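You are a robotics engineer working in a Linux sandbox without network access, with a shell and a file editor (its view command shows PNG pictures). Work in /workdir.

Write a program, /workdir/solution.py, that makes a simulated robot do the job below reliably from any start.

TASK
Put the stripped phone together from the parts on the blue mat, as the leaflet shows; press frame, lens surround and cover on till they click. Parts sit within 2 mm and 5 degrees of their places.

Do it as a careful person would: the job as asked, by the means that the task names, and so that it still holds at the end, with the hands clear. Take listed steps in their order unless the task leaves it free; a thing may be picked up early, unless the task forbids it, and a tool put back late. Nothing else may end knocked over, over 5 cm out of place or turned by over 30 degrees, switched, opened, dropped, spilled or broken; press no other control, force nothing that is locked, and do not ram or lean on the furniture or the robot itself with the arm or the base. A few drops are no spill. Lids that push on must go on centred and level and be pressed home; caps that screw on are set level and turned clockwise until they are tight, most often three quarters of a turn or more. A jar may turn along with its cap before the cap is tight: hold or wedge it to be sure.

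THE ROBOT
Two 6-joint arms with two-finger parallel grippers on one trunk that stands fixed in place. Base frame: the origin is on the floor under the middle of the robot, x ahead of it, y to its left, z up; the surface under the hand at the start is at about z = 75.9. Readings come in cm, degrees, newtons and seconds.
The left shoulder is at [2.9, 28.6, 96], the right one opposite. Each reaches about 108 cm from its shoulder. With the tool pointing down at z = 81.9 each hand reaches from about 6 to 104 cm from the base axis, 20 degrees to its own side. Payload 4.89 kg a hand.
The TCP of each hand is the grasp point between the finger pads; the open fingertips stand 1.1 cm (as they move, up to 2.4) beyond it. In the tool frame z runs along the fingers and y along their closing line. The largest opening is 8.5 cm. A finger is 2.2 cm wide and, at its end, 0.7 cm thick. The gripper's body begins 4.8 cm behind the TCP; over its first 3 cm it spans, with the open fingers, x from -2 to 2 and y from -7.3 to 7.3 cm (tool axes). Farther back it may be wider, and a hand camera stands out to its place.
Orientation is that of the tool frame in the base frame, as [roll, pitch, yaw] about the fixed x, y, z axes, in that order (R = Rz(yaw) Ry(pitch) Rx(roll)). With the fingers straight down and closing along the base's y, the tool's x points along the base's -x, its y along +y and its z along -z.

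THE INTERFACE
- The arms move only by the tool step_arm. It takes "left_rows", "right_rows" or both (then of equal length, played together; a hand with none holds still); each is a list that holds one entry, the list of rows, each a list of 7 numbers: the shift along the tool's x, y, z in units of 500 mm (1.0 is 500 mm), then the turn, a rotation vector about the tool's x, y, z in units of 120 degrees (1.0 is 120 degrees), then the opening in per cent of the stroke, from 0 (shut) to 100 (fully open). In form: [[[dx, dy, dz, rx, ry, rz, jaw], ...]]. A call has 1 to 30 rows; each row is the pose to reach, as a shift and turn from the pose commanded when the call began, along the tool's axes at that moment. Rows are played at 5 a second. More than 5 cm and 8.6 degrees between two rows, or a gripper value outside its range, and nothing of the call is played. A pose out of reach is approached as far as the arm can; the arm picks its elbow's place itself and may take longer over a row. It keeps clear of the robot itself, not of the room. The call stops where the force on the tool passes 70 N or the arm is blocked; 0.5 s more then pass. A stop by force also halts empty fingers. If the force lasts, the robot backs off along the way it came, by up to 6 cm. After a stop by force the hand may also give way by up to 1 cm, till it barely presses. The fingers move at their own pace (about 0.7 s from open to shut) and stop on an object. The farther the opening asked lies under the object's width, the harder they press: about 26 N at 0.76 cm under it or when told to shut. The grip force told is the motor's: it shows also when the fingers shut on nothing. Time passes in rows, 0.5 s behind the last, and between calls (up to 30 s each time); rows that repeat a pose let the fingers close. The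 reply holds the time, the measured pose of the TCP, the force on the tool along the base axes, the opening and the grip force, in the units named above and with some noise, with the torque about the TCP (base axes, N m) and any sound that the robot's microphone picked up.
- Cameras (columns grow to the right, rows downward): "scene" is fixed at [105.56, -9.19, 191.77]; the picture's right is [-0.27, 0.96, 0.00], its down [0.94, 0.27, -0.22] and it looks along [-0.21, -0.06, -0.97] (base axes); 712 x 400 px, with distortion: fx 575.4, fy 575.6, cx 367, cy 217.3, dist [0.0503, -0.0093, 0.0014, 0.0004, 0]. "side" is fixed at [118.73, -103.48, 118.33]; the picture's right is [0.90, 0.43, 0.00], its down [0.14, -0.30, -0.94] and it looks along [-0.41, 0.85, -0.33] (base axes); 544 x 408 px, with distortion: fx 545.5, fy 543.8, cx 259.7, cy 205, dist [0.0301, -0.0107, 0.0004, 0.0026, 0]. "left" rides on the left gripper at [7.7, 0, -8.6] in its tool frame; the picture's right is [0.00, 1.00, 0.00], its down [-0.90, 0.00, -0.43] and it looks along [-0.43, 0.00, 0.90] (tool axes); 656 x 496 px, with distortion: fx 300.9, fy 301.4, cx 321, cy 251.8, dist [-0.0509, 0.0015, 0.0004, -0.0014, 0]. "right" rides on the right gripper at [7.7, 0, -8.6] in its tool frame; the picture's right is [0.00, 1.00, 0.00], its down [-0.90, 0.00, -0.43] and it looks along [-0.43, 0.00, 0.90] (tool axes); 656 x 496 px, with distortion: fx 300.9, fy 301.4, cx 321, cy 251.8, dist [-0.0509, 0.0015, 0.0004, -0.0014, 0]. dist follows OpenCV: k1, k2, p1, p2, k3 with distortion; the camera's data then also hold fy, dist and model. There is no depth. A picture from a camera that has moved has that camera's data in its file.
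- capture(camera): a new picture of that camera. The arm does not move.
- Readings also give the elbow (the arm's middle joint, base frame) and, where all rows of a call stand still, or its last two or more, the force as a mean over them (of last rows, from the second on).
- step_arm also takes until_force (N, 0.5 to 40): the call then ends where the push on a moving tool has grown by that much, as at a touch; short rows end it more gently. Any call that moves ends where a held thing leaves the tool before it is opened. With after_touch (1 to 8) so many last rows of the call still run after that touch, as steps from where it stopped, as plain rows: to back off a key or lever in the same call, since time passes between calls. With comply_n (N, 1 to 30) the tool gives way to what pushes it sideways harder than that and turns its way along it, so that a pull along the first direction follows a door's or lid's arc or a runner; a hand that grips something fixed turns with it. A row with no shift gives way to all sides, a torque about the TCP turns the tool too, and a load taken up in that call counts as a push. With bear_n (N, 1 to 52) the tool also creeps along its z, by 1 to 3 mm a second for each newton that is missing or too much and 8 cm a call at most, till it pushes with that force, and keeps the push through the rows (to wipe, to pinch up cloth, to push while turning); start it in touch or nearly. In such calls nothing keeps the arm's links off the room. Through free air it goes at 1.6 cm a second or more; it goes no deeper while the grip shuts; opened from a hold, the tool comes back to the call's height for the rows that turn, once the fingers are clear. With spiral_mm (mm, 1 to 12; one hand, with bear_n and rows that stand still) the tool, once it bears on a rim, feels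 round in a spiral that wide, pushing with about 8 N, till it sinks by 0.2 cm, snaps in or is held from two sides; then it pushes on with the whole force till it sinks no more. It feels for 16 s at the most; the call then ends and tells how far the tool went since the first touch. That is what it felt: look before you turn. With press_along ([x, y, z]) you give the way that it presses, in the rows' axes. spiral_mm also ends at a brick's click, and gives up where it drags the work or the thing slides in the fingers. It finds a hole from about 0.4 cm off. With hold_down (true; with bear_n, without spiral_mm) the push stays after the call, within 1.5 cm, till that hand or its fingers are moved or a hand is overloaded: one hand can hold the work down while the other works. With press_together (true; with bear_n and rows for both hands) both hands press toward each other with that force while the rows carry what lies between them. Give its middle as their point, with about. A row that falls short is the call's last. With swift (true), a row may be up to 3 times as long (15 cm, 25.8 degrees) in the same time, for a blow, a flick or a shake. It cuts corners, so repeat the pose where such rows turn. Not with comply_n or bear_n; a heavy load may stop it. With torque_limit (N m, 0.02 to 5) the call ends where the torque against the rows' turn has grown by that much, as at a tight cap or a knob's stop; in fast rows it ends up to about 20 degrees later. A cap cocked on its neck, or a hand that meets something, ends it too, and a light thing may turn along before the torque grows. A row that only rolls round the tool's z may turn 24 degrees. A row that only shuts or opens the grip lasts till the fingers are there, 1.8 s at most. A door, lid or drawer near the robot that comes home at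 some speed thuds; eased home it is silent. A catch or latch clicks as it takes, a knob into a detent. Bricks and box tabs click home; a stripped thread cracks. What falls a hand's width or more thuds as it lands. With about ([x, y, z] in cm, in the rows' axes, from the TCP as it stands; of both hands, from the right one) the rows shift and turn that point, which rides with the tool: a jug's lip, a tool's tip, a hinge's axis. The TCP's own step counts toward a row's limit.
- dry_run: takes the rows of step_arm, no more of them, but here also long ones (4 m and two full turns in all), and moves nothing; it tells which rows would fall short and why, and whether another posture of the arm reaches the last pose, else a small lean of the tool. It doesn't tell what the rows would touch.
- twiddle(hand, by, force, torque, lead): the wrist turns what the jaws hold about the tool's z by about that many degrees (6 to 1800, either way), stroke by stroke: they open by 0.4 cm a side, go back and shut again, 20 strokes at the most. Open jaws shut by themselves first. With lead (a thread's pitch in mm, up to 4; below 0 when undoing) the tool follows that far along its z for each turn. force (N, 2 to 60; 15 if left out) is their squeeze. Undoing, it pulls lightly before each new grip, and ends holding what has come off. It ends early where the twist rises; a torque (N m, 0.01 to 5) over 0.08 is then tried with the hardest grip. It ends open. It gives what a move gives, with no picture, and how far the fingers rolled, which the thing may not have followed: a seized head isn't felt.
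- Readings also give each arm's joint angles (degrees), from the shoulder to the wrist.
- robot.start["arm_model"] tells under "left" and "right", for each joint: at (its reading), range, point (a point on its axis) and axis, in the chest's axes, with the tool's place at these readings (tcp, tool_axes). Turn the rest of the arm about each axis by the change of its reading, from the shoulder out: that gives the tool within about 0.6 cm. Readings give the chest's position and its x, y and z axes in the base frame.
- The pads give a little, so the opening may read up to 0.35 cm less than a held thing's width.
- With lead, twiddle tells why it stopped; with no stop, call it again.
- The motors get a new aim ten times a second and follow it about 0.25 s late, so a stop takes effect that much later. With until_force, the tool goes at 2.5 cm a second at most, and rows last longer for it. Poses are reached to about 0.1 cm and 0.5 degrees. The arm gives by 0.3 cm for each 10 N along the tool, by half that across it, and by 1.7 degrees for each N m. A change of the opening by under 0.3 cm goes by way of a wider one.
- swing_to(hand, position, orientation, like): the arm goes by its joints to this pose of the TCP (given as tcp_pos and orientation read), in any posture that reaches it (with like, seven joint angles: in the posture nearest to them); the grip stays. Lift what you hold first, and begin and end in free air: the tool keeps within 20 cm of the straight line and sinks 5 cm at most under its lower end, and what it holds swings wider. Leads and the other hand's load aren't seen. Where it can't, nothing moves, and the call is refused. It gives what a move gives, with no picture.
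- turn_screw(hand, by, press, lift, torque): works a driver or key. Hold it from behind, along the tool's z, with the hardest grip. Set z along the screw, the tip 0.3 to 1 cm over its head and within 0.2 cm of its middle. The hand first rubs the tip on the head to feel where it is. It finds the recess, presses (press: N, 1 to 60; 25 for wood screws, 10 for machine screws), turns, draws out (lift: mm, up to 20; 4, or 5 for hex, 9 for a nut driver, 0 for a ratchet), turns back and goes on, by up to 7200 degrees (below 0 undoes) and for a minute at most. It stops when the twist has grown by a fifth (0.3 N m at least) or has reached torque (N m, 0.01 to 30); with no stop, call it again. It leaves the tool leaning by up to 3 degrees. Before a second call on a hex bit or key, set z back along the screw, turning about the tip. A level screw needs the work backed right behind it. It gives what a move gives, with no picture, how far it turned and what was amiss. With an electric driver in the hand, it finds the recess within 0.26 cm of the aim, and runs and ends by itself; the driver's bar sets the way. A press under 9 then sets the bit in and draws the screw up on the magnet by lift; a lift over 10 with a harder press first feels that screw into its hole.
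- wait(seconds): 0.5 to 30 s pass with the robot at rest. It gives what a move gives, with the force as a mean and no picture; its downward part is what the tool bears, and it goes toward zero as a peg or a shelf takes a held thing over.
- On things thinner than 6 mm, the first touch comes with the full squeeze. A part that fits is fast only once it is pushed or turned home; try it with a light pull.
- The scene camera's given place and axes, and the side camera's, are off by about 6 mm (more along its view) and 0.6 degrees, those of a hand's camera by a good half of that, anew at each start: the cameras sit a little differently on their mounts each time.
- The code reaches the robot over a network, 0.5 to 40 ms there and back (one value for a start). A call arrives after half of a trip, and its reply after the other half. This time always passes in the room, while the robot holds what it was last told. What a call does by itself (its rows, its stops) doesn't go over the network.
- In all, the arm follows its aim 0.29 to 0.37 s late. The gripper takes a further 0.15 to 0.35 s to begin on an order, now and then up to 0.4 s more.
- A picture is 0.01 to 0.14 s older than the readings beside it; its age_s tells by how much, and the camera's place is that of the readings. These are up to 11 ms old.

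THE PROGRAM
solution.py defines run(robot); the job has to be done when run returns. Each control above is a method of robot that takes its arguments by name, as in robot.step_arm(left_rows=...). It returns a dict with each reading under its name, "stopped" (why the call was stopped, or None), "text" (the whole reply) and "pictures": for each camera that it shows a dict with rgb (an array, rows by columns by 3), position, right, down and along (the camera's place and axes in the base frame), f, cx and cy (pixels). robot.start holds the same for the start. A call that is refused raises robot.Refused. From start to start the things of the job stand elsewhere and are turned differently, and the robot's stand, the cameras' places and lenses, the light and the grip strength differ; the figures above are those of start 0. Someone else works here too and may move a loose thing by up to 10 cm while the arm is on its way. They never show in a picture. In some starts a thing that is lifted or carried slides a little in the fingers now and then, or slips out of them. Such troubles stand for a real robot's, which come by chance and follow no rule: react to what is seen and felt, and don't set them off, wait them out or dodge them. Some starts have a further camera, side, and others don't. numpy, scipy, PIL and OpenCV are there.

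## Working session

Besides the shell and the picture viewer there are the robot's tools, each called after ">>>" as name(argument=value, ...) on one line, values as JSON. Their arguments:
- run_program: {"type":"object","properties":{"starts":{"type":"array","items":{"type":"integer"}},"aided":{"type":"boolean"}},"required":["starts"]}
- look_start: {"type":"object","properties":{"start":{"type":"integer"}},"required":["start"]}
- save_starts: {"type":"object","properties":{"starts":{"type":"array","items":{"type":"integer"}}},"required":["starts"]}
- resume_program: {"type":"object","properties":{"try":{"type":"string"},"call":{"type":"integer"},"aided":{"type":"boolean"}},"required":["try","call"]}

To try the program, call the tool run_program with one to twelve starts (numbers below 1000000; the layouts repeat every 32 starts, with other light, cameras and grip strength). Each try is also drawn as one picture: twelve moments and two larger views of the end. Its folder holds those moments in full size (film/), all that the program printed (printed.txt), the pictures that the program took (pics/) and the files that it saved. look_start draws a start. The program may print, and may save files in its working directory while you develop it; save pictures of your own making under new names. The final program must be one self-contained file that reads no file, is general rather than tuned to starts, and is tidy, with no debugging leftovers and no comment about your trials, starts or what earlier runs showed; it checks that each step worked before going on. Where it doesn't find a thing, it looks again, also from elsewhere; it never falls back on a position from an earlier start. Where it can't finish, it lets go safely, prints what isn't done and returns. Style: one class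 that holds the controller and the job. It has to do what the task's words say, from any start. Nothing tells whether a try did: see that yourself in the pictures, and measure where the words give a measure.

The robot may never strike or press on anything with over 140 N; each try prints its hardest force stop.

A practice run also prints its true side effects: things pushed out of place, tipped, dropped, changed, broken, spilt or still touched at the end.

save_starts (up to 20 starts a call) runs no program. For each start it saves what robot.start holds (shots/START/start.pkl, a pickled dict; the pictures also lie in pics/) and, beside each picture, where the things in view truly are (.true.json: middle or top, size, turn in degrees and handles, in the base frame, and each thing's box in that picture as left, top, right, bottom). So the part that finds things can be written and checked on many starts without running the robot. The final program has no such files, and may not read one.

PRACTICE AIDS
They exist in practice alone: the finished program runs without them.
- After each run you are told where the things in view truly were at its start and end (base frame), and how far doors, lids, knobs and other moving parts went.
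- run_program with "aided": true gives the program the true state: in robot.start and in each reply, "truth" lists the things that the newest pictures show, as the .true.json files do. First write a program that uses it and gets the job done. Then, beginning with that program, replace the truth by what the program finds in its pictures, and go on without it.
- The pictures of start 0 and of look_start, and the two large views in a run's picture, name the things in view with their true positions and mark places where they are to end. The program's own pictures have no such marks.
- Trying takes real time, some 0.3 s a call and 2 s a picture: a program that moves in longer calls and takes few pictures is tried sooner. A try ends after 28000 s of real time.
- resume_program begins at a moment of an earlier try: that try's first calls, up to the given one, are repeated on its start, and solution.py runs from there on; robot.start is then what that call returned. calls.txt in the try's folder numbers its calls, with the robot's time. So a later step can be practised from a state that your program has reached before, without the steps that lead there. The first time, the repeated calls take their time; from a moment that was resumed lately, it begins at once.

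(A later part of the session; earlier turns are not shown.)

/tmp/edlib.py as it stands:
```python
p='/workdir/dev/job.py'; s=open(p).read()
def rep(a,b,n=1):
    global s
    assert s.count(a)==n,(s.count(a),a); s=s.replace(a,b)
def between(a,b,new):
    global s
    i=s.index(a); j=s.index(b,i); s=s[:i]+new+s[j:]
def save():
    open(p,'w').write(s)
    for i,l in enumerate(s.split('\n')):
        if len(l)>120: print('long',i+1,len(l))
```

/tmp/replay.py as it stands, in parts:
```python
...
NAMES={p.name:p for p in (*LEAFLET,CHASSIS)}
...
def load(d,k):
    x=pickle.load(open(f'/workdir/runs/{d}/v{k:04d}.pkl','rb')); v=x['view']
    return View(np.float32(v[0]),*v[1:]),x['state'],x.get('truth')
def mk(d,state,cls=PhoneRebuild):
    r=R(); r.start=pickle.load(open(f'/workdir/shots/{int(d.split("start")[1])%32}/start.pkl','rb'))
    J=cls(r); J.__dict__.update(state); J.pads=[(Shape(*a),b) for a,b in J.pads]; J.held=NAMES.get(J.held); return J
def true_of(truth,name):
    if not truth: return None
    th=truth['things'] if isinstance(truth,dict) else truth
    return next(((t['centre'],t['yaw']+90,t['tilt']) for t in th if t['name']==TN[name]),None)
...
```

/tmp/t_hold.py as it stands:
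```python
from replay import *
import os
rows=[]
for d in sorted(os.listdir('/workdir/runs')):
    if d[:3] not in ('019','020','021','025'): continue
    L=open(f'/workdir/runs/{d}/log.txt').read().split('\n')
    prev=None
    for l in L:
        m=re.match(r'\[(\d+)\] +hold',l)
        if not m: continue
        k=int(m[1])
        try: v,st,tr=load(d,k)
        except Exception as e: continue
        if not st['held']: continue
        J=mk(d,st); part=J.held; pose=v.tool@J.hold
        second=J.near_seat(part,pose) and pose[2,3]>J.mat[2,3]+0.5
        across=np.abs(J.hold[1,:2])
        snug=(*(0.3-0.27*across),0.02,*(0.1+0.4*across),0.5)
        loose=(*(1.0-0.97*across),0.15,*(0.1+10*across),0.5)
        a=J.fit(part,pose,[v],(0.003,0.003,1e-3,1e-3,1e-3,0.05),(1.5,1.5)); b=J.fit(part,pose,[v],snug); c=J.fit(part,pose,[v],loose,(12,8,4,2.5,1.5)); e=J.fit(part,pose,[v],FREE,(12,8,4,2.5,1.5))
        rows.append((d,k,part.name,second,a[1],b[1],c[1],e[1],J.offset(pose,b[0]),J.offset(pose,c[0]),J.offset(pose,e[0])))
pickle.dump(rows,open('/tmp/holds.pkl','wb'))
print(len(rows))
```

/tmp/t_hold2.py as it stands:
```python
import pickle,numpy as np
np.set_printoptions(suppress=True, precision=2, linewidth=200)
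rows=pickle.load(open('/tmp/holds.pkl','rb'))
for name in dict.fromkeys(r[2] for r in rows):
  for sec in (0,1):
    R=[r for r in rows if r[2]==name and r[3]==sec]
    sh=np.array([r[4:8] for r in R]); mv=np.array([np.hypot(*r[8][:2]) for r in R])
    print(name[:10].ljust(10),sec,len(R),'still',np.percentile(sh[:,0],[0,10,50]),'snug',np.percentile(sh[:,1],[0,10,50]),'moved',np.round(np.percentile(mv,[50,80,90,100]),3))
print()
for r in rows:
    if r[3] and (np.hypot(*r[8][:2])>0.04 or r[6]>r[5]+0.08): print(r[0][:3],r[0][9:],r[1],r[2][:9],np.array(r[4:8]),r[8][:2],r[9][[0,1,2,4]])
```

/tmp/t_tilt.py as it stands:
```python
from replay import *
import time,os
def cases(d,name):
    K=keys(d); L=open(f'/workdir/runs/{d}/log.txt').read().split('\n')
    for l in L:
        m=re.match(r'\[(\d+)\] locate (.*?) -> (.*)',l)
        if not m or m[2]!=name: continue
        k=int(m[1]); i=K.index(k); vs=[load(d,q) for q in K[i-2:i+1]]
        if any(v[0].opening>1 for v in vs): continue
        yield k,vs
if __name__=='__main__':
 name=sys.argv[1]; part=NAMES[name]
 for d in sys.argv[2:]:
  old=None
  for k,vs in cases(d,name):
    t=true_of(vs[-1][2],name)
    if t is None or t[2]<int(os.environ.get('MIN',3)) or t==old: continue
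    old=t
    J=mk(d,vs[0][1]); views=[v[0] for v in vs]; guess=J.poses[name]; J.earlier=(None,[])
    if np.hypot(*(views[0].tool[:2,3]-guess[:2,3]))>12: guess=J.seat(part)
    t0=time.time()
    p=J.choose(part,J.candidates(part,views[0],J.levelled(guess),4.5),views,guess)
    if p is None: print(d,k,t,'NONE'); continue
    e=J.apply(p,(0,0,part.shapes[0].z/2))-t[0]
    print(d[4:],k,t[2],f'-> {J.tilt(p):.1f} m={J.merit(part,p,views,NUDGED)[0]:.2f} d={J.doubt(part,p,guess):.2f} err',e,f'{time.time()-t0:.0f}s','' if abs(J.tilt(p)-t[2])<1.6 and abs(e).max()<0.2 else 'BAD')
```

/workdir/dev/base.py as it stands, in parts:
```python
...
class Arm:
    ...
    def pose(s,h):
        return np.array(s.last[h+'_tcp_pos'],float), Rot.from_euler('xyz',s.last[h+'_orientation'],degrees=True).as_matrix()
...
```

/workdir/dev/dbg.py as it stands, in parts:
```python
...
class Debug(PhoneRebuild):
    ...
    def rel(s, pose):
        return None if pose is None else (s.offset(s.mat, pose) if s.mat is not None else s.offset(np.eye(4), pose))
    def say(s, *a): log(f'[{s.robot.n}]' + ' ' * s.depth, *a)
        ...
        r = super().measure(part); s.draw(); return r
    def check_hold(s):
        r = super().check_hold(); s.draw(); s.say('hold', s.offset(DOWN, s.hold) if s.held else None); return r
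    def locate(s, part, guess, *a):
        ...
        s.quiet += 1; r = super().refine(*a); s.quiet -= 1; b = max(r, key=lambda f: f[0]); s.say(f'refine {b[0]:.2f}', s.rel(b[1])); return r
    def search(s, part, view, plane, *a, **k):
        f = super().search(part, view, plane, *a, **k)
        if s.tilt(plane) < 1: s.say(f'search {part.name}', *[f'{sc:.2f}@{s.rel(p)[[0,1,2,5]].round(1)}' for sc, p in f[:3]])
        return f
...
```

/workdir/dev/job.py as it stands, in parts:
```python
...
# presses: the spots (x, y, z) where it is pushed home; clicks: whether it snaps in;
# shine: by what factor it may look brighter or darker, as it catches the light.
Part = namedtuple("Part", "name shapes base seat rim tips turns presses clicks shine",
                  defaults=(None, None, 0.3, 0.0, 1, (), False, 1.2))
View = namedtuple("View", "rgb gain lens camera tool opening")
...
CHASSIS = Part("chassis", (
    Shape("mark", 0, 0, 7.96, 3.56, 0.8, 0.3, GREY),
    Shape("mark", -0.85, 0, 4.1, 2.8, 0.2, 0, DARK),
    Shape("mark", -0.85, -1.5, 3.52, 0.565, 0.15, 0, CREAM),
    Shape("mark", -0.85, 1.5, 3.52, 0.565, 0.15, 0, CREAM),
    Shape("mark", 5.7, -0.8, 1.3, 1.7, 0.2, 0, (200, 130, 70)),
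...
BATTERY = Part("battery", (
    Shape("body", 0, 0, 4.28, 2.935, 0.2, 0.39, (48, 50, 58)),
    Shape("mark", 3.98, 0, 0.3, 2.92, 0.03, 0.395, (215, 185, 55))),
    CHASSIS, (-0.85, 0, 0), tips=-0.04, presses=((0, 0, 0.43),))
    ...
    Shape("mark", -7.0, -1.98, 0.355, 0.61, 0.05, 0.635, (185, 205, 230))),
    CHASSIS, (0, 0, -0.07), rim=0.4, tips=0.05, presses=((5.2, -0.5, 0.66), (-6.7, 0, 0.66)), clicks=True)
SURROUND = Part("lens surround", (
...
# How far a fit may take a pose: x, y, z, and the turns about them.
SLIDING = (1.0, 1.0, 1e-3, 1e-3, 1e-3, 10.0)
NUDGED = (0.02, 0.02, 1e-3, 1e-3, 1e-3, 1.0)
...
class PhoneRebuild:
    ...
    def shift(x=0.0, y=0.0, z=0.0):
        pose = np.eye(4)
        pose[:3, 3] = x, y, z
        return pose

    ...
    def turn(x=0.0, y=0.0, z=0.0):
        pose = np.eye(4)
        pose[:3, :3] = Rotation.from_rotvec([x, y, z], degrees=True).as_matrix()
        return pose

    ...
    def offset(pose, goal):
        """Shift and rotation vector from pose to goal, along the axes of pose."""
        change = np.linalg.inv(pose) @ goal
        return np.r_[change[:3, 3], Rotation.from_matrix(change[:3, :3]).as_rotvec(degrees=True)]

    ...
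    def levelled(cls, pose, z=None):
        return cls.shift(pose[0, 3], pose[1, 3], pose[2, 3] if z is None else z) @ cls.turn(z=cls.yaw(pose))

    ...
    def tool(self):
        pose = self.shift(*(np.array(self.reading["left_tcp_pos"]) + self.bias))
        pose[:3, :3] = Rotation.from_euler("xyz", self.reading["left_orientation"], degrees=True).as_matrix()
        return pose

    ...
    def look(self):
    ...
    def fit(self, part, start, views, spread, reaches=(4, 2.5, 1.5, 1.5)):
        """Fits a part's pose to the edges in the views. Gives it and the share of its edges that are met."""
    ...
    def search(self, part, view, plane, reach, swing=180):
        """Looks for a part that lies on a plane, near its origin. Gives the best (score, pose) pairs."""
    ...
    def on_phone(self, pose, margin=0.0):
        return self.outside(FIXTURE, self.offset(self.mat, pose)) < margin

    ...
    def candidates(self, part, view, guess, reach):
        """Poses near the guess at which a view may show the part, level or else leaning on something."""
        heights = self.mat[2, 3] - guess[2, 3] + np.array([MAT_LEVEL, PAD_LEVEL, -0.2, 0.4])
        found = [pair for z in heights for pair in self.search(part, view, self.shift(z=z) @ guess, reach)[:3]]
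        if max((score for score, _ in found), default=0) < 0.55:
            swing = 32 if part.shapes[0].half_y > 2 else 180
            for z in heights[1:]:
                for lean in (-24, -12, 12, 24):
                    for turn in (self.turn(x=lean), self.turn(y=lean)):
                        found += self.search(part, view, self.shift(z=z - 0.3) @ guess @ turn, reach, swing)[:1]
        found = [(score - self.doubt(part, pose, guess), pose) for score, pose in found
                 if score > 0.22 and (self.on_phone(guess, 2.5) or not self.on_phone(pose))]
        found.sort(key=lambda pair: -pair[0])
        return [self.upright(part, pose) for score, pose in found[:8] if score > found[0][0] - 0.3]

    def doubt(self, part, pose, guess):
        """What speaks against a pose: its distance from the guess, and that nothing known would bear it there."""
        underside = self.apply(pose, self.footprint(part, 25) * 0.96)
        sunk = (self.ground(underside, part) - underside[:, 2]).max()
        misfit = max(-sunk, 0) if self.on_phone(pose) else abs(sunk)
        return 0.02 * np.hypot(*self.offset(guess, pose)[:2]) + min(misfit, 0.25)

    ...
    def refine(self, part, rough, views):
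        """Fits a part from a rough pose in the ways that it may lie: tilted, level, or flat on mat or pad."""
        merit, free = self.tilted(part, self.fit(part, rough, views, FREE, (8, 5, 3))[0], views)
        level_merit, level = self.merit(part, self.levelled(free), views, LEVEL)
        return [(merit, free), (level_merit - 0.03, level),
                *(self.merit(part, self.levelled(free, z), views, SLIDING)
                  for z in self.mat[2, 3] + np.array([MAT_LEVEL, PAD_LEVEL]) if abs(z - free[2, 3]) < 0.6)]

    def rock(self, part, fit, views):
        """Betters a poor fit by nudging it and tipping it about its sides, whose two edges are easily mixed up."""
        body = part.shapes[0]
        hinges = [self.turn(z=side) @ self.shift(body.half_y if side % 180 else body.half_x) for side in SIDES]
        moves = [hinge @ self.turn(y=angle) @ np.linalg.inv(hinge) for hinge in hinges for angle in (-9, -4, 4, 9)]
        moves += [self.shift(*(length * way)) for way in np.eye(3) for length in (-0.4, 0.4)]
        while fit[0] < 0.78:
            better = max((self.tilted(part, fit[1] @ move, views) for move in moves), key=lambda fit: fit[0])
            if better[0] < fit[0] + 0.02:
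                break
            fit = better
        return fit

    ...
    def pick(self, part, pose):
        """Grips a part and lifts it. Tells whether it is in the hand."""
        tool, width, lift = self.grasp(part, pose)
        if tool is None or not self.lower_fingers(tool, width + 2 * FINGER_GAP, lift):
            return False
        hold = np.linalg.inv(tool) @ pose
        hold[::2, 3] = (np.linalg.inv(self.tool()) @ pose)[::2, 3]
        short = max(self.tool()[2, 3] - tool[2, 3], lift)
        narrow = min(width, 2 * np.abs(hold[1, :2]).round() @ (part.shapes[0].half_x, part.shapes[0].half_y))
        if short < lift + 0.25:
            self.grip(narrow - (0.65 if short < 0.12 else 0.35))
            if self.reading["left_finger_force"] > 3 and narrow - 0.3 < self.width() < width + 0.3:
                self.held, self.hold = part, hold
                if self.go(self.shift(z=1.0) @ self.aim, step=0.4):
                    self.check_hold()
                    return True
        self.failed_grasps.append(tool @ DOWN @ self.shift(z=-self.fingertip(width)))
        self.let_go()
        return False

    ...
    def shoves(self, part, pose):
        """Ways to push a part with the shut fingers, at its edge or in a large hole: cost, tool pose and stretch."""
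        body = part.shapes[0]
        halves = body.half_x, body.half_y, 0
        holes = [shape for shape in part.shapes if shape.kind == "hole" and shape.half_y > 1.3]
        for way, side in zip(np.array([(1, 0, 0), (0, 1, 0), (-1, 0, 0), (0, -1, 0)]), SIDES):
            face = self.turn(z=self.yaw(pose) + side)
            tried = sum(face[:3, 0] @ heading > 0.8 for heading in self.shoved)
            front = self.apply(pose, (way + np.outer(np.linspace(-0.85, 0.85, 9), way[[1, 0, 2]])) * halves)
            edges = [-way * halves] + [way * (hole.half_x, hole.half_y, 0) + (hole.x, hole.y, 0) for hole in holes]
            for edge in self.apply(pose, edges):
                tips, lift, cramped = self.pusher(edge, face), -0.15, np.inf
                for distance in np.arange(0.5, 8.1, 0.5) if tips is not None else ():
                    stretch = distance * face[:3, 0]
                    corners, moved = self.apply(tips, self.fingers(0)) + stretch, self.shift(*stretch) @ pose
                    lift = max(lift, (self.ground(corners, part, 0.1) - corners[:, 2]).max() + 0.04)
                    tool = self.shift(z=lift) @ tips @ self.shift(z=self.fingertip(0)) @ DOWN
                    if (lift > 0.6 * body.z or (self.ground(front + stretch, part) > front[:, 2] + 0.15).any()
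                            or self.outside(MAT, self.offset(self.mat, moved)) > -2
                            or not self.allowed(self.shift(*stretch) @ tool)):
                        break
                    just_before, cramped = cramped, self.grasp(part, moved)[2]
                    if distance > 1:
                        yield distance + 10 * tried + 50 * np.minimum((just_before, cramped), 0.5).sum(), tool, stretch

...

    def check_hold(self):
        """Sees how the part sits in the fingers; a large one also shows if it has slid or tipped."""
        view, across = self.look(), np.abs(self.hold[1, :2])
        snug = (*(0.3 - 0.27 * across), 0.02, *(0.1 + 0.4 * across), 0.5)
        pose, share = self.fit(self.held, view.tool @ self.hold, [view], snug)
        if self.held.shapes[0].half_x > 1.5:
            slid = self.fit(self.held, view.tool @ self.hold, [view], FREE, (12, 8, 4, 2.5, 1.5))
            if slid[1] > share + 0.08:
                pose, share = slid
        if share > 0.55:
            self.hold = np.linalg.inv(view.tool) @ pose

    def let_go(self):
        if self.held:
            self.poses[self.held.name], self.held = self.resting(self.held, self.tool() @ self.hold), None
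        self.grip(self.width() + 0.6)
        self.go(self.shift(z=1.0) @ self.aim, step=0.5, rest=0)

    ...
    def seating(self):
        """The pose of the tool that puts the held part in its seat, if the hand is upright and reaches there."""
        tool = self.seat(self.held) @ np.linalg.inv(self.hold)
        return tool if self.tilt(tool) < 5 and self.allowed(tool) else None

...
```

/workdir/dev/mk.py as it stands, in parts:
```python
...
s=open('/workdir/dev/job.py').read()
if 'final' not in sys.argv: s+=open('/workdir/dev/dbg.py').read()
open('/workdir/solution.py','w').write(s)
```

```bash
cd /tmp; sed -i "s/('019','020','021','025')/('019','021','025')/" t_hold.py; time python3 t_hold.py; python3 t_hold2.py
```

```text
539
logic boar 0 46 still [0.12 0.5  0.82] snug [0.54 0.8  0.9 ] moved [0.02 0.03 0.05 0.12]
logic boar 1 24 still [0.74 0.87 0.94] snug [0.86 0.9  0.95] moved [0.   0.01 0.01 0.01]
small came 0 42 still [0.03 0.17 0.76] snug [0.45 0.72 0.98] moved [0.03 0.06 0.09 0.12]
small came 1 21 still [0.33 0.51 0.78] snug [0.5  0.62 0.8 ] moved [0.01 0.03 0.04 0.04]
large came 0 31 still [0.16 0.33 0.74] snug [0.72 0.79 1.04] moved [0.03 0.05 0.06 0.11]
large came 1 17 still [0.66 0.83 1.  ] snug [0.68 0.9  1.06] moved [0.01 0.02 0.02 0.03]
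socket boa 0 30 still [0.28 0.46 0.7 ] snug [0.53 0.67 0.81] moved [0.04 0.06 0.09 0.14]
socket boa 1 19 still [0.45 0.61 0.81] snug [0.43 0.61 0.82] moved [0.01 0.01 0.04 0.07]
vibration  0 24 still [0.22 0.4  1.04] snug [0.85 1.1  1.33] moved [0.03 0.05 0.05 0.13]
vibration  1 19 still [0.24 0.66 1.03] snug [0.74 0.91 1.12] moved [0.01 0.02 0.04 0.08]
loudspeake 0 33 still [0.28 0.4  0.67] snug [0.52 0.68 0.87] moved [0.03 0.05 0.06 0.07]
loudspeake 1 19 still [0.44 0.51 0.71] snug [0.5  0.58 0.75] moved [0.01 0.02 0.04 0.12]
battery    0 40 still [0.17 0.37 0.98] snug [0.85 0.95 1.15] moved [0.02 0.04 0.04 0.13]
battery    1 21 still [0.37 0.79 0.91] snug [0.78 0.85 0.93] moved [0.02 0.1  0.13 0.14]
inner fram 0 34 still [0.21 0.43 0.71] snug [0.59 0.81 0.88] moved [0.02 0.03 0.05 0.11]
inner fram 1 24 still [0.74 0.82 0.89] snug [0.77 0.82 0.9 ] moved [0.   0.01 0.01 0.01]
lens surro 0 23 still [0.33 0.47 0.59] snug [0.39 0.67 0.83] moved [0.08 0.09 0.13 0.14]
lens surro 1 20 still [0.33 0.75 0.81] snug [0.36 0.72 0.81] moved [0.01 0.01 0.02 0.05]
cover      0 31 still [0.05 0.2  0.51] snug [0.59 0.69 0.88] moved [0.04 0.07 0.09 0.11]
cover      1 21 still [0.19 0.74 0.83] snug [0.7  0.79 0.85] moved [0.01 0.01 0.02 0.06]

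019 0 384 battery [0.81 1.01 0.56 0.8 ] [-0.14  0.  ] [-0.79 -0.02  0.62  7.05]
019 0 486 lens surr [0.81 0.81 0.92 0.93] [ 0.01 -0.  ] [ 0.04 -0.   -0.04  0.43]
019 10 435 battery [1.13 0.91 0.5  0.47] [-0.08  0.  ] [-0.8  -0.03  0.39 12.22]
019 13 82 small cam [0.78 0.73 0.85 0.42] [0.01 0.  ] [ -0.02   0.02   0.02 -16.03]
019 14 148 small cam [0.34 0.5  0.47 0.48] [0.04 0.02] [ -0.04  -0.03   0.04 -11.91]
019 14 484 lens surr [0.63 0.67 0.71 0.71] [0.05 0.  ] [ 0.07  0.   -0.03 -3.98]
019 2 420 battery [1.12 1.11 0.92 0.98] [-0.07 -0.  ] [-0.54  0.05  0.65  1.82]
019 2 552 cover [0.91 0.79 0.91 0.91] [-0.  0.] [0.   0.03 0.08 0.05]
019 3 104 small cam [0.33 0.57 0.72 0.62] [ 0.04 -0.03] [ 0.06 -0.03 -0.04  0.72]
019 7 185 socket bo [0.73 0.78 0.82 0.85] [-0.   -0.07] [-0.11 -0.03  0.14  2.38]
019 7 261 loudspeak [0.44 0.55 0.72 0.7 ] [ 0.12 -0.01] [ 0.09 -0.02 -0.03  5.93]
019 7 292 battery [0.37 0.86 0.77 0.78] [-0.04 -0.04] [-0.56  0.01  0.69  3.45]
019 7 360 lens surr [0.33 0.36 0.73 0.87] [-0.02  0.02] [ 0.14 -0.12  0.09 -0.5 ]
021 14 305 vibration [0.88 0.91 1.33 1.  ] [-0.01  0.01] [  0.05   0.     0.04 -25.82]
021 14 361 loudspeak [0.58 0.59 0.82 0.79] [-0.05 -0.01] [-0.04 -0.01  0.02 -3.01]
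021 14 393 battery [0.81 1.03 1.04 1.13] [-0.11 -0.  ] [-0.45 -0.01  0.05  0.7 ]
021 19 125 large cam [0.66 0.68 0.86 0.62] [-0.    0.02] [ 0.14  0.02 -0.06  7.73]
021 2 316 vibration [0.25 1.18 0.82 0.93] [-0.07 -0.01] [ -0.12  -0.     0.08 -18.44]
021 2 421 battery [1.12 1.16 0.88 0.88] [-0.13  0.  ] [-0.51  0.07  0.27  0.86]
021 25 311 vibration [1.09 1.06 1.39 1.37] [-0.   -0.01] [ 0.   -0.01  0.04 -2.91]
021 3 200 socket bo [0.57 0.59 0.72 0.84] [ 0. -0.] [ 0.01 -0.    0.02 -1.72]
021 3 232 vibration [1.09 1.06 1.29 1.03] [-0.02 -0.  ] [  0.07   0.    -0.   -26.78]
021 3 262 loudspeak [0.47 0.72 0.46 0.6 ] [-0.04 -0.  ] [-0.15 -0.    0.03 -7.21]
021 3 297 battery [1.07 0.93 0.99 0.82] [-0.1  0. ] [-0.53  0.1   0.38  0.17]
021 38 214 vibration [0.24 1.32 1.31 0.98] [-0.08  0.  ] [ -0.02  -0.     0.   -26.49]
021 40 203 socket bo [0.45 0.43 0.45 0.73] [ 0.06 -0.01] [-0.11  0.   -0.07 14.48]
021 40 242 vibration [1.12 1.12 1.37 1.  ] [-0.01  0.  ] [  0.07  -0.     0.03 -28.64]
021 40 420 lens surr [0.78 0.77 0.86 0.74] [0.01 0.  ] [ 0.04  0.   -0.04  0.21]
021 62 470 battery [1.08 0.85 0.69 0.79] [-0.08  0.  ] [-0.47 -0.05  0.22 -0.63]
025 11 202 cover [0.19 0.7  0.75 0.75] [ 0.03 -0.06] [ 0.03 -0.04 -0.07  0.67]
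025 25 332 battery [0.83 0.79 0.71 0.91] [-0.14 -0.  ] [-0.51 -0.12  0.42  0.92]
025 38 298 battery [0.75 0.87 1.03 1.  ] [-0.08  0.01] [-0.43 -0.05  0.23 -0.9 ]
real	2m25.964s
user	2m17.365s
sys	0m1.310s
```

```bash
cd /tmp; cat > /tmp/t_hold3.py <<'E'
from replay import *
rows=pickle.load(open('/tmp/holds.pkl','rb'))
S={}
for r in rows:
    d,k,name,sec=r[:4]; part=NAMES[name]
    if not sec and (r[5]>=0.72 or part.shapes[0].half_x<1.5): continue
    v,st,tr=load(d,k); J=mk(d,st); pose=v.tool@J.hold; across=np.abs(J.hold[1,:2])
    if sec:
        way=across[::-1]
        S.setdefault(name,[]).append([J.fit(part,pose@J.shift(*(x*way)),[v],(0.003,0.003,1e-3,1e-3,1e-3,0.05),(1.5,1.5))[1] for x in (0,-.1,.1,-.2,.2,-.35,.35)])
    if r[5]<0.72 and part.shapes[0].half_x>1.5:
        c=J.fit(part,pose,[v],(1,1,1,*(0.1+10*across),1),(12,8,4,2.5,1.5))
        print(d[:3],d[9:],k,name[:8],int(sec),f'{r[5]:.2f} {c[1]:.2f} {r[7]:.2f}',J.offset(pose,c[0]),'TAKE' if c[1]>r[5]+.15 else '')
for n,a in S.items(): print(n[:8].ljust(8),np.median(a,axis=0),np.mean(np.array(a)>0.7,axis=0))
E
python3 t_hold3.py
```

```text
019 14 482 lens sur 0 0.70 0.63 0.80 [ 0.15  0.   -0.1   0.    1.65 -0.37] 
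019 14 484 lens sur 1 0.67 0.71 0.71 [ 0.08  0.   -0.05 -0.   -4.11 -0.  ] 
019 19 44 logic bo 0 0.54 0.89 0.89 [ 0.23 -0.11 -0.01 -0.01  0.33 -0.23] TAKE
019 2 450 inner fr 0 0.66 0.95 0.94 [-0.01 -0.01 -0.14 -0.   -0.3   0.1 ] TAKE
019 2 493 lens sur 0 0.68 0.65 0.94 [ 0.18 -0.02 -0.07 -0.    1.36 -0.27] 
019 2 550 cover 0 0.69 0.94 0.95 [-0.08  0.01 -0.13  0.   -0.36 -0.05] TAKE
019 7 358 lens sur 0 0.39 0.77 0.91 [ 0.13 -0.13  0.11 -0.   -0.07 -0.44] TAKE
019 7 360 lens sur 1 0.36 0.74 0.87 [ 0.11 -0.13  0.12 -0.   -0.16 -0.3 ] TAKE
021 19 386 cover 0 0.59 0.85 0.85 [-0.02 -0.04  0.17 -0.    0.26 -0.09] TAKE
021 3 405 cover 0 0.70 0.85 0.87 [-0.03 -0.02  0.14 -0.   -0.33  0.05] TAKE
021 54 496 lens sur 0 0.54 0.75 0.83 [ 0.06 -0.    0.13 -0.    1.98  0.38] TAKE
021 62 546 lens sur 0 0.66 0.71 0.86 [ 0.13  0.01  0.06 -0.    0.84  0.35] 
025 11 177 cover 0 0.68 1.03 1.01 [ 0.1  -0.02 -0.05  0.   -1.94 -0.17] TAKE
025 11 202 cover 1 0.70 0.75 0.75 [ 0.03 -0.04 -0.07 -0.    0.66  0.32] 
025 14 290 inner fr 0 0.59 0.85 0.84 [-0.03  0.02 -0.22  0.    0.02  0.1 ] TAKE
025 8 289 cover 0 0.61 0.88 0.87 [-0.02 -0.   -0.15  0.   -0.14 -0.16] TAKE
logic bo [0.94 0.66 0.69 0.54 0.58 0.5  0.49] [1.   0.38 0.42 0.   0.   0.   0.  ]
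small ca [0.78 0.32 0.21 0.42 0.32 0.3  0.33] [0.57 0.05 0.   0.05 0.   0.   0.  ]
large ca [1.   0.25 0.3  0.45 0.5  0.3  0.26] [0.94 0.   0.   0.   0.   0.   0.  ]
socket b [0.81 0.56 0.56 0.37 0.4  0.41 0.36] [0.68 0.26 0.05 0.   0.   0.   0.  ]
vibratio [1.03 0.4  0.31 0.43 0.38 0.45 0.26] [0.89 0.21 0.11 0.   0.   0.11 0.  ]
loudspea [0.71 0.42 0.36 0.5  0.39 0.48 0.31] [0.58 0.   0.   0.   0.   0.   0.  ]
battery  [0.91 0.78 0.55 0.64 0.51 0.82 0.54] [0.95 0.62 0.19 0.43 0.   0.71 0.  ]
inner fr [0.89 0.65 0.66 0.63 0.63 0.62 0.6 ] [1.   0.25 0.25 0.08 0.04 0.04 0.  ]
lens sur [0.81 0.49 0.49 0.51 0.49 0.46 0.43] [0.9 0.  0.  0.1 0.  0.  0. ]
cover    [0.83 0.67 0.64 0.66 0.63 0.66 0.63] [0.95 0.43 0.14 0.29 0.1  0.19 0.1 ]
```

```bash
cd /workdir; cp dev/job.py dev/job_v5.py; python3 - <<'E'
exec(open('/tmp/edlib.py').read())
between('    def check_hold(self):','    def let_go(self):','''    def check_hold(self, again=False):
        """Sees how the part sits in the fingers; a large one also shows if it has slid or tipped.

        Over the phone, edges behind the part can mislead the fit, so what is known is kept while it still fits.
        """
        view, across = self.look(), np.abs(self.hold[1, :2])
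        known = view.tool @ self.hold
        if again and self.fit(self.held, known, [view], FIXED, (1.5,))[1] > 0.72:
            return
        pose, share = self.fit(self.held, known, [view], (*(0.3 - 0.27 * across), 0.02, *(0.1 + 0.4 * across), 0.5))
        if share < 0.72 and self.held.shapes[0].half_x > 1.5:
            slid = self.fit(self.held, known, [view], (1, 1, 1, *(0.1 + 10 * across), 1), (12, 8, 4, 2.5, 1.5))
            if slid[1] > share + 0.15:
                pose, share = slid
        if share > 0.55:
            self.hold = np.linalg.inv(view.tool) @ pose

''')
rep('''        self.check_hold()
        tool = self.seating()''','''        self.check_hold(again=True)
        tool = self.seating()''')
rep('''SLIDING = (1.0''','''FIXED = (3e-3, 3e-3, 1e-3, 1e-3, 1e-3, 0.05)
SLIDING = (1.0''')
rep('np.linspace(-0.85, 0.85, 9)','np.linspace(-0.55, 0.55, 7)')
save()
d=open('/workdir/dev/dbg.py').read()
d=d.replace("def check_hold(s):\n        r = super().check_hold();","def check_hold(s, **k):\n        r = super().check_hold(**k);")
d=d.replace("    def search(s, part","    def rock(s, *a):\n        s.quiet += 1; r = super().rock(*a); s.quiet -= 1; s.say(f'rock {r[0]:.2f}', s.rel(r[1])); return r\n    def search(s, part")
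open('/workdir/dev/dbg.py','w').write(d)
E
cd /tmp; MIN=0 python3 t_tilt.py 'inner frame' 025_start14 025_start4; grep -E "TRUTH inner|locate inner|grasp|grip |PICK|MAKE_ROOM" /workdir/runs/025_start14/log.txt | cut -c1-170 | tail -42
```

```text
start14 37 0 -> 0.0 m=0.78 d=0.00 err [-0.    0.03  0.01] 2s 
start14 60 6 -> 0.0 m=0.51 d=0.00 err [0.02 0.01 0.41] 5s BAD
start14 88 5 -> 0.0 m=0.53 d=0.00 err [0.02 0.04 0.31] 8s BAD
start14 103 6 -> 0.0 m=0.53 d=0.01 err [0.02 0.02 0.31] 5s BAD
start14 118 6 -> 0.0 m=0.47 d=0.01 err [ 0.03 -0.01  0.41] 8s BAD
start14 134 6 -> 0.0 m=0.55 d=0.01 err [ 0.01 -0.02  0.41] 8s BAD
start14 168 6 -> 0.0 m=0.48 d=0.01 err [0.03 0.05 0.31] 5s BAD
start14 211 6 -> 5.6 m=0.83 d=0.26 err [-0.02  0.08 -0.01] 8s 
start14 238 6 -> 5.3 m=0.83 d=0.26 err [-0.01  0.05  0.02] 4s 
start14 257 6 -> 5.8 m=0.84 d=0.25 err [-0.04 -0.    0.02] 6s 
start14 280 7 -> 6.8 m=0.71 d=0.15 err [-0.05  0.04 -0.01] 6s 
start14 300 9 -> 9.7 m=0.79 d=0.25 err [0.03 0.08 0.03] 8s 
start4 37 0 -> 0.0 m=0.80 d=0.00 err [ 0.07 -0.02  0.01] 1s 
start4 57 6 -> 0.0 m=0.54 d=0.00 err [ 0.04 -0.08  0.41] 10s BAD
start4 84 5 -> 0.0 m=0.54 d=0.01 err [ 0.1  -0.09  0.31] 9s BAD
start4 99 5 -> 5.6 m=0.85 d=0.26 err [ 0.08 -0.04 -0.01] 6s 
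start4 117 7 -> 7.2 m=0.87 d=0.10 err [ 0.06  0.01 -0.02] 10s 
start4 135 9 -> 9.2 m=0.92 d=0.09 err [ 0.07 -0.03  0.01] 5s 
[110]  grip 7.58 -> 7.61 g=0.1 F=[0.08, 0.06, 0.08] tips=-0.749
[111] PICK inner frame -> False
[114]     TRUTH inner frame ([82.7, 23.9, 77.2], -90.0, 6, [76.5, 78.0])
[118] locate inner frame -> [-0.022  9.858 -0.82   0.    -0.     0.099] [82.731 23.887 77.3  ]
[118]  grasp (array([ 1.913,  0.   ,  1.491,  0.   , -0.   ,  0.   ]), 7.6, 0.0)
[125]  grip 6.95 -> 6.96 g=0.7 F=[-0.03, -0.03, 0.3] tips=-0.984
[126]  grip 7.56 -> 7.53 g=0.1 F=[0.03, -0.1, 0.06] tips=-0.761
[127] PICK inner frame -> False
[130]     TRUTH inner frame ([82.7, 23.5, 77.2], -90.0, 6, [76.5, 78.0])
[134] locate inner frame -> [-0.048  9.446 -0.82  -0.    -0.    -0.418] [82.705 23.475 77.3  ]
[161] MAKE_ROOM inner frame -> True [2.394 9.426]
[164]     TRUTH inner frame ([84.8, 23.6, 77.3], -90.0, 6, [76.5, 78.1])
[168] locate inner frame -> [ 2.078  9.62  -0.82  -0.    -0.    -0.058] [84.831 23.653 77.3  ]
[204] MAKE_ROOM inner frame -> True [-2.304  9.614]
[207]     TRUTH inner frame ([80.8, 23.7, 77.3], -90.0, 6, [76.5, 78.1])
[211] locate inner frame -> [-1.968  9.782 -1.14   5.609 -0.441 -0.036] [80.784 23.809 76.981]
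[231] MAKE_ROOM inner frame -> True [-1.981 11.214]
[234]     TRUTH inner frame ([80.8, 25.6, 77.5], -90.0, 6, [76.5, 78.6])
[238] locate inner frame -> [-1.941 11.644 -0.91   4.606 -2.695  0.002] [80.809 25.671 77.21 ]
[238]  grasp (array([ 0.   ,  0.   ,  1.491,  0.   ,  0.   , -0.   ]), 7.6, 0.0)
[245]  grip 6.95 -> 7.64 g=31.0 F=[-0.16, -0.11, 0.43] tips=-0.815
[247]     TRUTH inner frame ([80.8, 25.6, 78.6], -90.0, 6, [77.5, 79.6])
[247] PICK inner frame -> True
[249] grip 8.24 -> 8.3 g=0.1 F=[0.06, -0.03, -0.17] tips=1.146
[253]     TRUTH inner frame ([82.8, 21.5, 78.0], -90.0, 6, [77.3, 78.7])
[257] locate inner frame -> [ 0.008  7.434 -0.405 -5.786 -0.096 -0.082] [82.764 21.464 77.715]
[273] MAKE_ROOM inner frame -> True [0.026 8.064]
[276]     TRUTH inner frame ([82.8, 21.5, 78.1], -90.0, 7, [77.3, 78.8])
[280] locate inner frame -> [-0.004  7.476 -0.339 -6.798 -0.003  0.021] [82.752 21.506 77.781]
[280]  grasp (array([-0.   , -0.   ,  1.491, -0.   , -0.   ,  0.   ]), 7.6, 0.13)
[288]  grip 7.25 -> 7.61 g=12.2 F=[-0.23, -0.13, 1.69] tips=-0.189
[290]     TRUTH inner frame ([82.7, 21.4, 78.9], -90.0, 6, [78.1, 79.6])
[290] PICK inner frame -> True
[292] grip 8.21 -> 8.23 g=0.1 F=[0.29, 0.04, -0.01] tips=1.290
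[296]     TRUTH inner frame ([82.9, 18.9, 78.3], -90.0, 9, [77.3, 79.3])
[300] locate inner frame -> [ 0.167  4.898 -0.099 -9.676  0.686 -0.083] [82.926 18.928 78.022]
[300]  grasp (array([ 0.   ,  0.   ,  1.491, -0.   ,  0.   ,  0.   ]), 7.6, 0.0)
[306]  grip 6.95 -> 7.58 g=30.8 F=[-0.06, 0.22, 0.24] tips=-0.029
[308]     TRUTH inner frame ([82.9, 18.8, 79.2], -90.0, 10, [78.2, 80.3])
[308] PICK inner frame -> True
[310]     TRUTH inner frame ([82.8, 13.9, 79.7], -90.0, 0, [79.3, 80.0])
[327]  grip 8.18 -> 8.2 g=0.1 F=[0.02, 0.08, 0.61] tips=0.282
```

```bash
cd /workdir; python3 - <<'E'
exec(open('/tmp/edlib.py').read())
rep('''# shine: by what factor it may look brighter or darker, as it catches the light.
Part = namedtuple("Part", "name shapes base seat rim tips turns presses clicks shine",
                  defaults=(None, None, 0.3, 0.0, 1, (), False, 1.2))''','''# shine: by what factor it may look brighter or darker, as it catches the light; hollow: how deep, from below.
Part = namedtuple("Part", "name shapes base seat rim tips turns presses clicks shine hollow",
                  defaults=(None, None, 0.3, 0.0, 1, (), False, 1.2, 0.0))''')
rep('''    CHASSIS, (0, 0, -0.07), rim=0.4, tips=0.05, presses=((5.2, -0.5, 0.66), (-6.7, 0, 0.66)), clicks=True)''',
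'''    CHASSIS, (0, 0, -0.07), rim=0.4, tips=0.05, presses=((5.2, -0.5, 0.66), (-6.7, 0, 0.66)), clicks=True, hollow=0.5)''')
rep('''        misfit = max(-sunk, 0) if self.on_phone(pose) else abs(sunk)
''','''        misfit = max(-sunk, 0, 0 if self.on_phone(pose) else sunk - part.hollow)
''')
rep("for angle in (-9, -4, 4, 9)]","for angle in (-18, -9, -4, 4, 9, 18)]")
rep('''        moves = [hinge @ self.turn(y=angle) @ np.linalg.inv(hinge) for hinge in hinges for angle in (-18, -9, -4, 4, 9, 18)]''',
'''        moves = [hinge @ self.turn(y=angle) @ np.linalg.inv(hinge)
                 for hinge in hinges for angle in (-18, -9, -4, 4, 9, 18)]''')
save()
E
cd /tmp; (MIN=0 python3 t_tilt.py 'inner frame' 025_start14 025_start4 025_start8 025_start11 025_start22 021_start3 021_start2 > o1.txt &  python3 t_tilt.py 'battery' 025_start38 025_start3 025_start25 025_start2 025_start6 025_start10 > o2.txt; wait); cat o1.txt o2.txt
```

```text
start14 37 0 -> 0.0 m=0.78 d=0.00 err [-0.    0.03  0.01] 2s 
start14 60 6 -> 6.1 m=0.79 d=0.00 err [-0.    0.05  0.05] 7s 
start14 88 5 -> 4.5 m=0.79 d=0.01 err [-0.01  0.09  0.01] 13s 
start14 103 6 -> 5.4 m=0.77 d=0.01 err [ 0.    0.05 -0.02] 8s 
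start14 118 6 -> 5.4 m=0.77 d=0.01 err [0.01 0.03 0.05] 15s 
start14 134 6 -> 5.6 m=0.77 d=0.01 err [-0.01  0.02  0.05] 13s 
start14 168 6 -> 5.9 m=0.79 d=0.01 err [ 0.    0.07 -0.01] 8s 
start14 211 6 -> 5.6 m=0.83 d=0.01 err [-0.02  0.08 -0.01] 14s 
start14 238 6 -> 5.3 m=0.83 d=0.03 err [-0.01  0.05  0.02] 8s 
start14 257 6 -> 5.8 m=0.84 d=0.00 err [-0.04 -0.    0.02] 10s 
start14 280 7 -> 6.8 m=0.71 d=0.01 err [-0.05  0.04 -0.01] 11s 
start14 300 9 -> 9.7 m=0.79 d=0.00 err [0.03 0.08 0.03] 10s 
start4 37 0 -> 0.0 m=0.80 d=0.00 err [ 0.07 -0.02  0.01] 2s 
start4 57 6 -> 6.3 m=0.84 d=0.00 err [ 0.04 -0.01  0.  ] 17s 
start4 84 5 -> 4.9 m=0.85 d=0.02 err [ 0.09 -0.02  0.02] 18s 
start4 99 5 -> 5.6 m=0.85 d=0.03 err [ 0.08 -0.04 -0.01] 9s 
start4 117 7 -> 7.2 m=0.87 d=0.00 err [ 0.06  0.01 -0.02] 15s 
start4 135 9 -> 9.2 m=0.92 d=0.00 err [ 0.07 -0.03  0.01] 4s 
start8 37 0 -> 0.0 m=0.85 d=0.00 err [ 0.   -0.09 -0.  ] 2s 
start11 39 0 -> 0.0 m=0.86 d=0.00 err [-0.03 -0.09 -0.  ] 2s 
start3 319 0 -> 0.0 m=0.84 d=0.00 err [ 0.04 -0.06  0.02] 2s 
start2 457 0 -> 0.0 m=0.84 d=0.00 err [ 0.05 -0.02  0.02] 2s 
start38 59 17 -> 16.9 m=0.90 d=0.06 err [-0.01  0.03  0.03] 6s 
start38 109 19 -> 18.8 m=0.89 d=0.06 err [-0.04  0.05  0.08] 11s 
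start38 156 22 -> 2.7 m=0.45 d=0.26 err [-0.01  0.69  0.08] 6s BAD
start38 197 27 -> 26.7 m=0.97 d=0.02 err [-0.02  0.03 -0.01] 11s 
start38 240 26 -> 26.2 m=0.96 d=0.03 err [-0.07  0.04  0.02] 12s 
start38 266 27 -> 26.6 m=0.87 d=0.01 err [-0.05  0.03  0.08] 12s 
start3 57 15 -> 14.5 m=0.97 d=0.04 err [ 0.03 -0.09 -0.03] 5s 
start3 86 15 -> 14.7 m=0.99 d=0.03 err [-0.01 -0.04 -0.05] 2s 
start3 112 15 -> 14.6 m=1.00 d=0.02 err [-0.01 -0.04 -0.06] 8s 
start3 137 15 -> 14.1 m=0.97 d=0.03 err [ 0.06 -0.06  0.08] 7s 
start3 156 15 -> 14.1 m=0.94 d=0.04 err [ 0.05 -0.07  0.03] 2s 
start3 177 15 -> 14.2 m=0.99 d=0.04 err [ 0.05 -0.03  0.02] 3s 
start3 196 15 -> 14.8 m=0.97 d=0.03 err [-0.01 -0.03  0.04] 7s 
start3 231 15 -> 14.5 m=1.00 d=0.02 err [ 0.01 -0.05 -0.02] 12s 
start25 59 8 -> 10.1 m=0.66 d=0.02 err [0.02 0.09 0.21] 12s BAD
start25 109 8 -> 7.7 m=0.74 d=0.01 err [0.01 0.02 0.06] 7s 
start25 151 14 -> 13.2 m=0.90 d=0.25 err [ 0.07 -0.01  0.03] 7s 
start25 201 14 -> 13.6 m=0.85 d=0.25 err [-0.01 -0.03  0.01] 13s 
start25 243 13 -> 12.5 m=0.77 d=0.04 err [ 0.04 -0.04  0.09] 7s 
start25 292 10 -> 10.2 m=0.80 d=0.02 err [ 0.07 -0.06  0.05] 7s 
start2 58 20 -> 19.3 m=0.87 d=0.01 err [0.07 0.   0.04] 12s 
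start2 110 18 -> 17.9 m=0.93 d=0.07 err [-0.04 -0.01  0.03] 8s 
start2 138 4 -> 3.1 m=0.85 d=0.07 err [0.06 0.01 0.05] 10s 
start2 157 9 -> 9.8 m=0.83 d=0.04 err [-0.    0.02  0.03] 6s 
start2 208 10 -> 10.0 m=0.79 d=0.01 err [-0.01 -0.01  0.03] 5s 
```

```bash
cd /tmp; cat > t_d.py <<'E'
from t_tilt import *
d='025_start38'; part=BATTERY
for k,vs in cases(d,'battery'):
    if k!=156: continue
    J=mk(d,vs[0][1]); views=[v[0] for v in vs]; guess=J.poses['battery']; J.earlier=(None,[])
    t=true_of(vs[-1][2],'battery'); print(t, J.offset(J.mat,J.shift(*t[0]))[:3], 'guess',J.offset(J.mat,guess))
    for i,v in enumerate(views):
        c=J.candidates(part,v,J.levelled(guess),4.5)
        for p in c[:5]:
            f=max(J.refine(part,p,views),key=lambda f:f[0])
            print(i,J.offset(J.mat,p),round(f[0],2),J.offset(J.mat,f[1]))
E
python3 t_d.py
```

```text
([76.5, 13.3, 77.8], 0.0, 22) [-1.3  -5.66 -0.32] guess [-1.35 -5.62 -0.96  0.    0.   -0.15]
0 [-1.35 -4.84  0.4   0.    0.   -0.15] 0.39 [-1.31 -4.97 -0.44  2.65 -0.37 -0.16]
0 [-1.35 -5.1  -0.2   0.    0.   -0.15] 0.37 [-1.3  -4.97 -0.54  0.    0.   -0.37]
0 [-1.09 -5.1  -0.82  0.    0.   -0.15] 0.36 [-1.3  -4.97 -0.54  0.    0.   -0.38]
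0 [-1.09 -5.36 -1.62  0.    0.   -0.15] 0.35 [-1.32 -5.49 -1.62  0.   -0.   -0.24]
1 [-1.61 -4.84  0.4   0.    0.   -0.15] 0.38 [-1.3  -4.97 -0.44  2.51 -0.36 -0.15]
1 [-1.61 -4.86  0.26 12.   -0.02 -0.15] 0.36 [-1.3  -4.97 -0.54  0.    0.   -0.38]
1 [-1.35 -5.62 -0.5  24.   -0.03 -0.15] 0.93 [-1.32 -5.55 -0.52 21.83 -0.15 -0.07]
1 [-1.09 -5.1  -0.55 -0.51 11.99 -5.13] 0.36 [-1.3  -4.97 -0.54  0.    0.   -0.38]
1 [-1.09 -4.84  0.05 -0.51 11.99 -5.13] 0.37 [-1.34 -4.87 -0.04  7.03  3.94 -2.46]
2 [ -1.86  -4.58  -1.62  -0.    -0.   -90.15] 0.15 [ -1.86  -4.89  -1.55  17.26  12.66 -87.03]
2 [ -1.35  -5.1    0.4    0.     0.   174.85] 0.31 [ -1.3   -4.97  -0.54   0.    -0.   179.6 ]
2 [ 1.26 -4.59 -1.62  0.    0.   89.85] 0.21 [ 1.39 -4.64 -2.67  0.   -0.   89.75]
2 [-1.35 -5.62 -0.5  24.   -0.03 -0.15] 0.93 [-1.32 -5.55 -0.52 21.83 -0.15 -0.07]
2 [ -0.82  -1.98  -0.2    0.     0.   179.85] 0.27 [ -0.7   -1.99  -0.38  -0.    -0.   179.92]
```

```bash
cd /workdir; python3 - <<'E'
exec(open('/tmp/edlib.py').read())
rep('''        if max((score for score, _ in found), default=0) < 0.55:
            swing = 32 if part.shapes[0].half_y > 2 else 180
''','''        large = part.shapes[0].half_y > 2
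        if max((score for score, _ in found), default=0) < (0.9 if large and self.hold is not None else 0.55):
            swing = 32 if large else 180
''')
rep('''        moves = [hinge @ self.turn(y=angle) @ np.linalg.inv(hinge)
                 for hinge in hinges for angle in (-18, -9, -4, 4, 9, 18)]''','''        moves = [hinge @ self.turn(y=angle) @ np.linalg.inv(hinge) for hinge in hinges for angle in (-9, -4, 4, 9)]''')
save()
E
cd /tmp; (MIN=0 python3 t_tilt.py 'inner frame' 025_start14 025_start4 > o1.txt;  MIN=0 python3 t_tilt.py 'cover' 025_start11 025_start8 025_start22 025_start10 025_start6 >> o1.txt;  MIN=0 python3 t_tilt.py 'logic board' 025_start15 021_start62 025_start10 025_start6 025_start22 >> o1.txt ) &  MIN=0 python3 t_tilt.py 'battery' 025_start38 025_start3 025_start25 025_start2 025_start6 025_start10 > o2.txt; wait; cat o1.txt o2.txt | wc -l; grep -E "BAD|NONE" o1.txt o2.txt;  awk '{print $NF}' o1.txt o2.txt | sort -n | tail -3
```

```text
92
o2.txt:start38 59 17 -> 13.6 m=0.77 d=0.04 err [-0.03  0.19  0.14] 10s BAD
o2.txt:start25 59 8 -> 10.1 m=0.66 d=0.02 err [0.02 0.09 0.21] 11s BAD
16s
16s
19s
```

```bash
cd /workdir/runs; cat 019*/log.txt 021*/log.txt 025*/log.txt | grep -E "fitw" | sed -E 's/.*fitw (.*) v[0-9]+ share=([0-9.]+).*/\1,\2/' | python3 -c "
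import sys,numpy as np,collections
D=collections.defaultdict(list)
for l in sys.stdin: a,b=l.strip().split(','); D[a].append(float(b))
for k,v in D.items(): print(k,len(v),np.percentile(v,[0,1,5,25,50]))
"; cat ../dev/exp_drops.py; cat /tmp/drops.sh; cat ../dev/plan.json | head -c 1500
```

```text
chassis 268 [0.51   0.7174 0.9    0.97   0.99  ]
logic board 45 [0.72   0.7288 0.742  0.78   0.83  ]
inner frame 28 [0.62   0.6281 0.657  0.88   0.93  ]
import re
PLAN = json.load(open('/workdir/dev/plan.json'))
m = re.search(r'start(\d+)', os.getcwd())
J.find_chassis(); J.survey()
if m: key = m[1]
else:
    key = min(PLAN, key=lambda k: np.hypot(*(np.array(PLAN[k]['at']) - J.mat[:2, 3])))
plan = PLAN[key]; J.say('PLAN', key, os.getcwd(), plan)
for name in plan['first']: J.install(NAMES[name])
def fetch(part):
    J.failed_grasps, J.shoved = [], []
    for k in range(8):
        if J.held: J.set_down()
        pose = J.find(part)
        if pose is None: continue
        J.poses[part.name] = pose
        if J.make_room(part, pose): continue
        if J.pick(part, pose) and J.seating() is not None:
            J.say('FETCHED after', k); return True
    J.say('FETCH FAILED'); return False
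for name, drops in plan['drops']:
    part = NAMES[name]
    J.earlier = J.hold = None
    J.measure(part)
    for x, y, yaw in drops:
        if not fetch(part): break
        spot = J.mat @ J.shift(x, y, 0) @ J.turn(z=yaw)
        pts = np.vstack([J.apply(spot, J.footprint(part)), J.apply(spot, J.fingers(J.width()))])
        spot[2, 3] = max(J.ground(pts, part, 2.5).max(), J.mat[2, 3] + PAD_LEVEL + 0.3) + 0.45
        J.travel(spot @ np.linalg.inv(J.hold))
        J.say('DROP', name, x, y, yaw, J.rel(spot)[2])
        J.let_go()
    else:
        if fetch(part):
            if J.put_in(): J.press(part); J.done.append(part.name)
    if J.held: J.set_down()
J.finish()
#!/bin/bash
cd /workdir/runs; for d in "$@"; do echo "### $d"
grep -E "DROP|FETCH|MAKE_ROOM.*True|PICK|SET_DOWN|LOST|TEXT|locate|Trace|Error|PRESS|SURVEY" $d/log.txt | sed -E 's/^ *\[[0-9]+\] *//; s/ +/ /g; s/np.float64\((-?[0-9]\.[0-9]{2})[0-9]*/\1/; s/logic board|small camera|large camera|socket board|vibration motor|loudspeaker|battery|inner frame|lens surround|cover//; s/locate +-> \[ *([-0-9]+\.?[0-9]?)[0-9]* +([-0-9]+\.?[0-9]?)[0-9]* +([-0-9]+\.?[0-9]?)[0-9]* +([-0-9]+)\.[0-9]* +([-0-9]+)\.[0-9]* +([-0-9]+).*/(\1,\2,\3 r\4,\5,\6)/; s/TEXT stopped in row.*held thing left.*/<left>/; /hardest press of base.*stops so far: [0-9]+$/d; s/TEXT None heard: //; s/TEXT (.{40}).*/<\1>/; s/PICK +-> True/P/; s/PICK +-> False/p-FAIL/; s/SET_DOWN.*/D/; s/SURVEY.*/survey/; s/!!! LOST.*/LOST/; s/MAKE_ROOM.*/SHOVE/; s/FETCHED after/OK/; s/^DROP +([-0-9.]+) ([-0-9.]+).*/\n DROP \1,\2:/' | tr '\n' ' ' | sed 's/ DROP/\n  DROP/g' | cut -c1-700; echo; done
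{"38": {"first": [], "drops": [["battery", [[-1.5, -6.6, 0], [-1.3, -5.6, 0], [-1.2, -4.6, 0]]]], "at": [77.8, 19.0]}, "25": {"first": [], "drops": [["battery", [[-1.6, -7.7, 0], [-1.6, -7.2, 0], [-2, -9.5, 0]]]], "at": [82.8, 4.0]}, "2": {"first": [], "drops": [["battery", [[-1.5, -6.2, 2], [-1.9, -8.3, 0], [-1.0, -3, 0]]]], "at": [77.8, 4.0]}, "3": {"first": [], "drops": [["battery", [[-1.5, -6.9, -2], [-1.3, -5.2, 0], [-0.9, -1.2, 0]]]], "at": [72.8, 9.0]}, "4": {"first": [], "drops": [["inner frame", [[0, 9.2, 0], [0, 8.2, 0], [0, 6.5, 0]]]], "at": [72.8, 9.0]}, "14": {"first": [], "drops": [["inner frame", [[0, 8.7, 0], [0, 7.6, 0], [0, 5, 0]]]], "at": [82.8, 14.0]}, "6": {"first": [], "drops": [["inner frame", [[0, 7.9, 0], [0, 4, 0], [0, 1.5, 0]]]], "at": [77.8, 19.0]}, "8": {"first": ["inner frame"], "drops": [["cover", [[0.7, 9.2, 0], [0.6, 8.0, 0], [1.4, 19, 0]]]], "at": [77.8, 9.0]}, "10": {"first": ["inner frame"], "drops": [["cover", [[0.7, 8.6, 0], [0.5, 6.5, 0], [1.2, 17.3, 0]]]], "at": [82.8, 9.0]}, "11": {"first": ["inner frame"], "drops": [["cover", [[0.6, 7.5, 0], [0.4, 4.8, 0], [1.5, 21, 0]]]], "at": [77.8, 9.0]}, "15": {"first": [], "drops": [["logic board", [[7.1, -8.6, 0], [6.9, -7.2, 0], [6.6, -5.5, 0]]]], "at": [77.8, 9.0]}, "22": {"first": [], "drops": [["logic board", [[7.0, -8.0, 0], [6.7, -6.3, 0], [6.4, -4.2, 0]]]], "at": [82.8, 9.0]}}
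```

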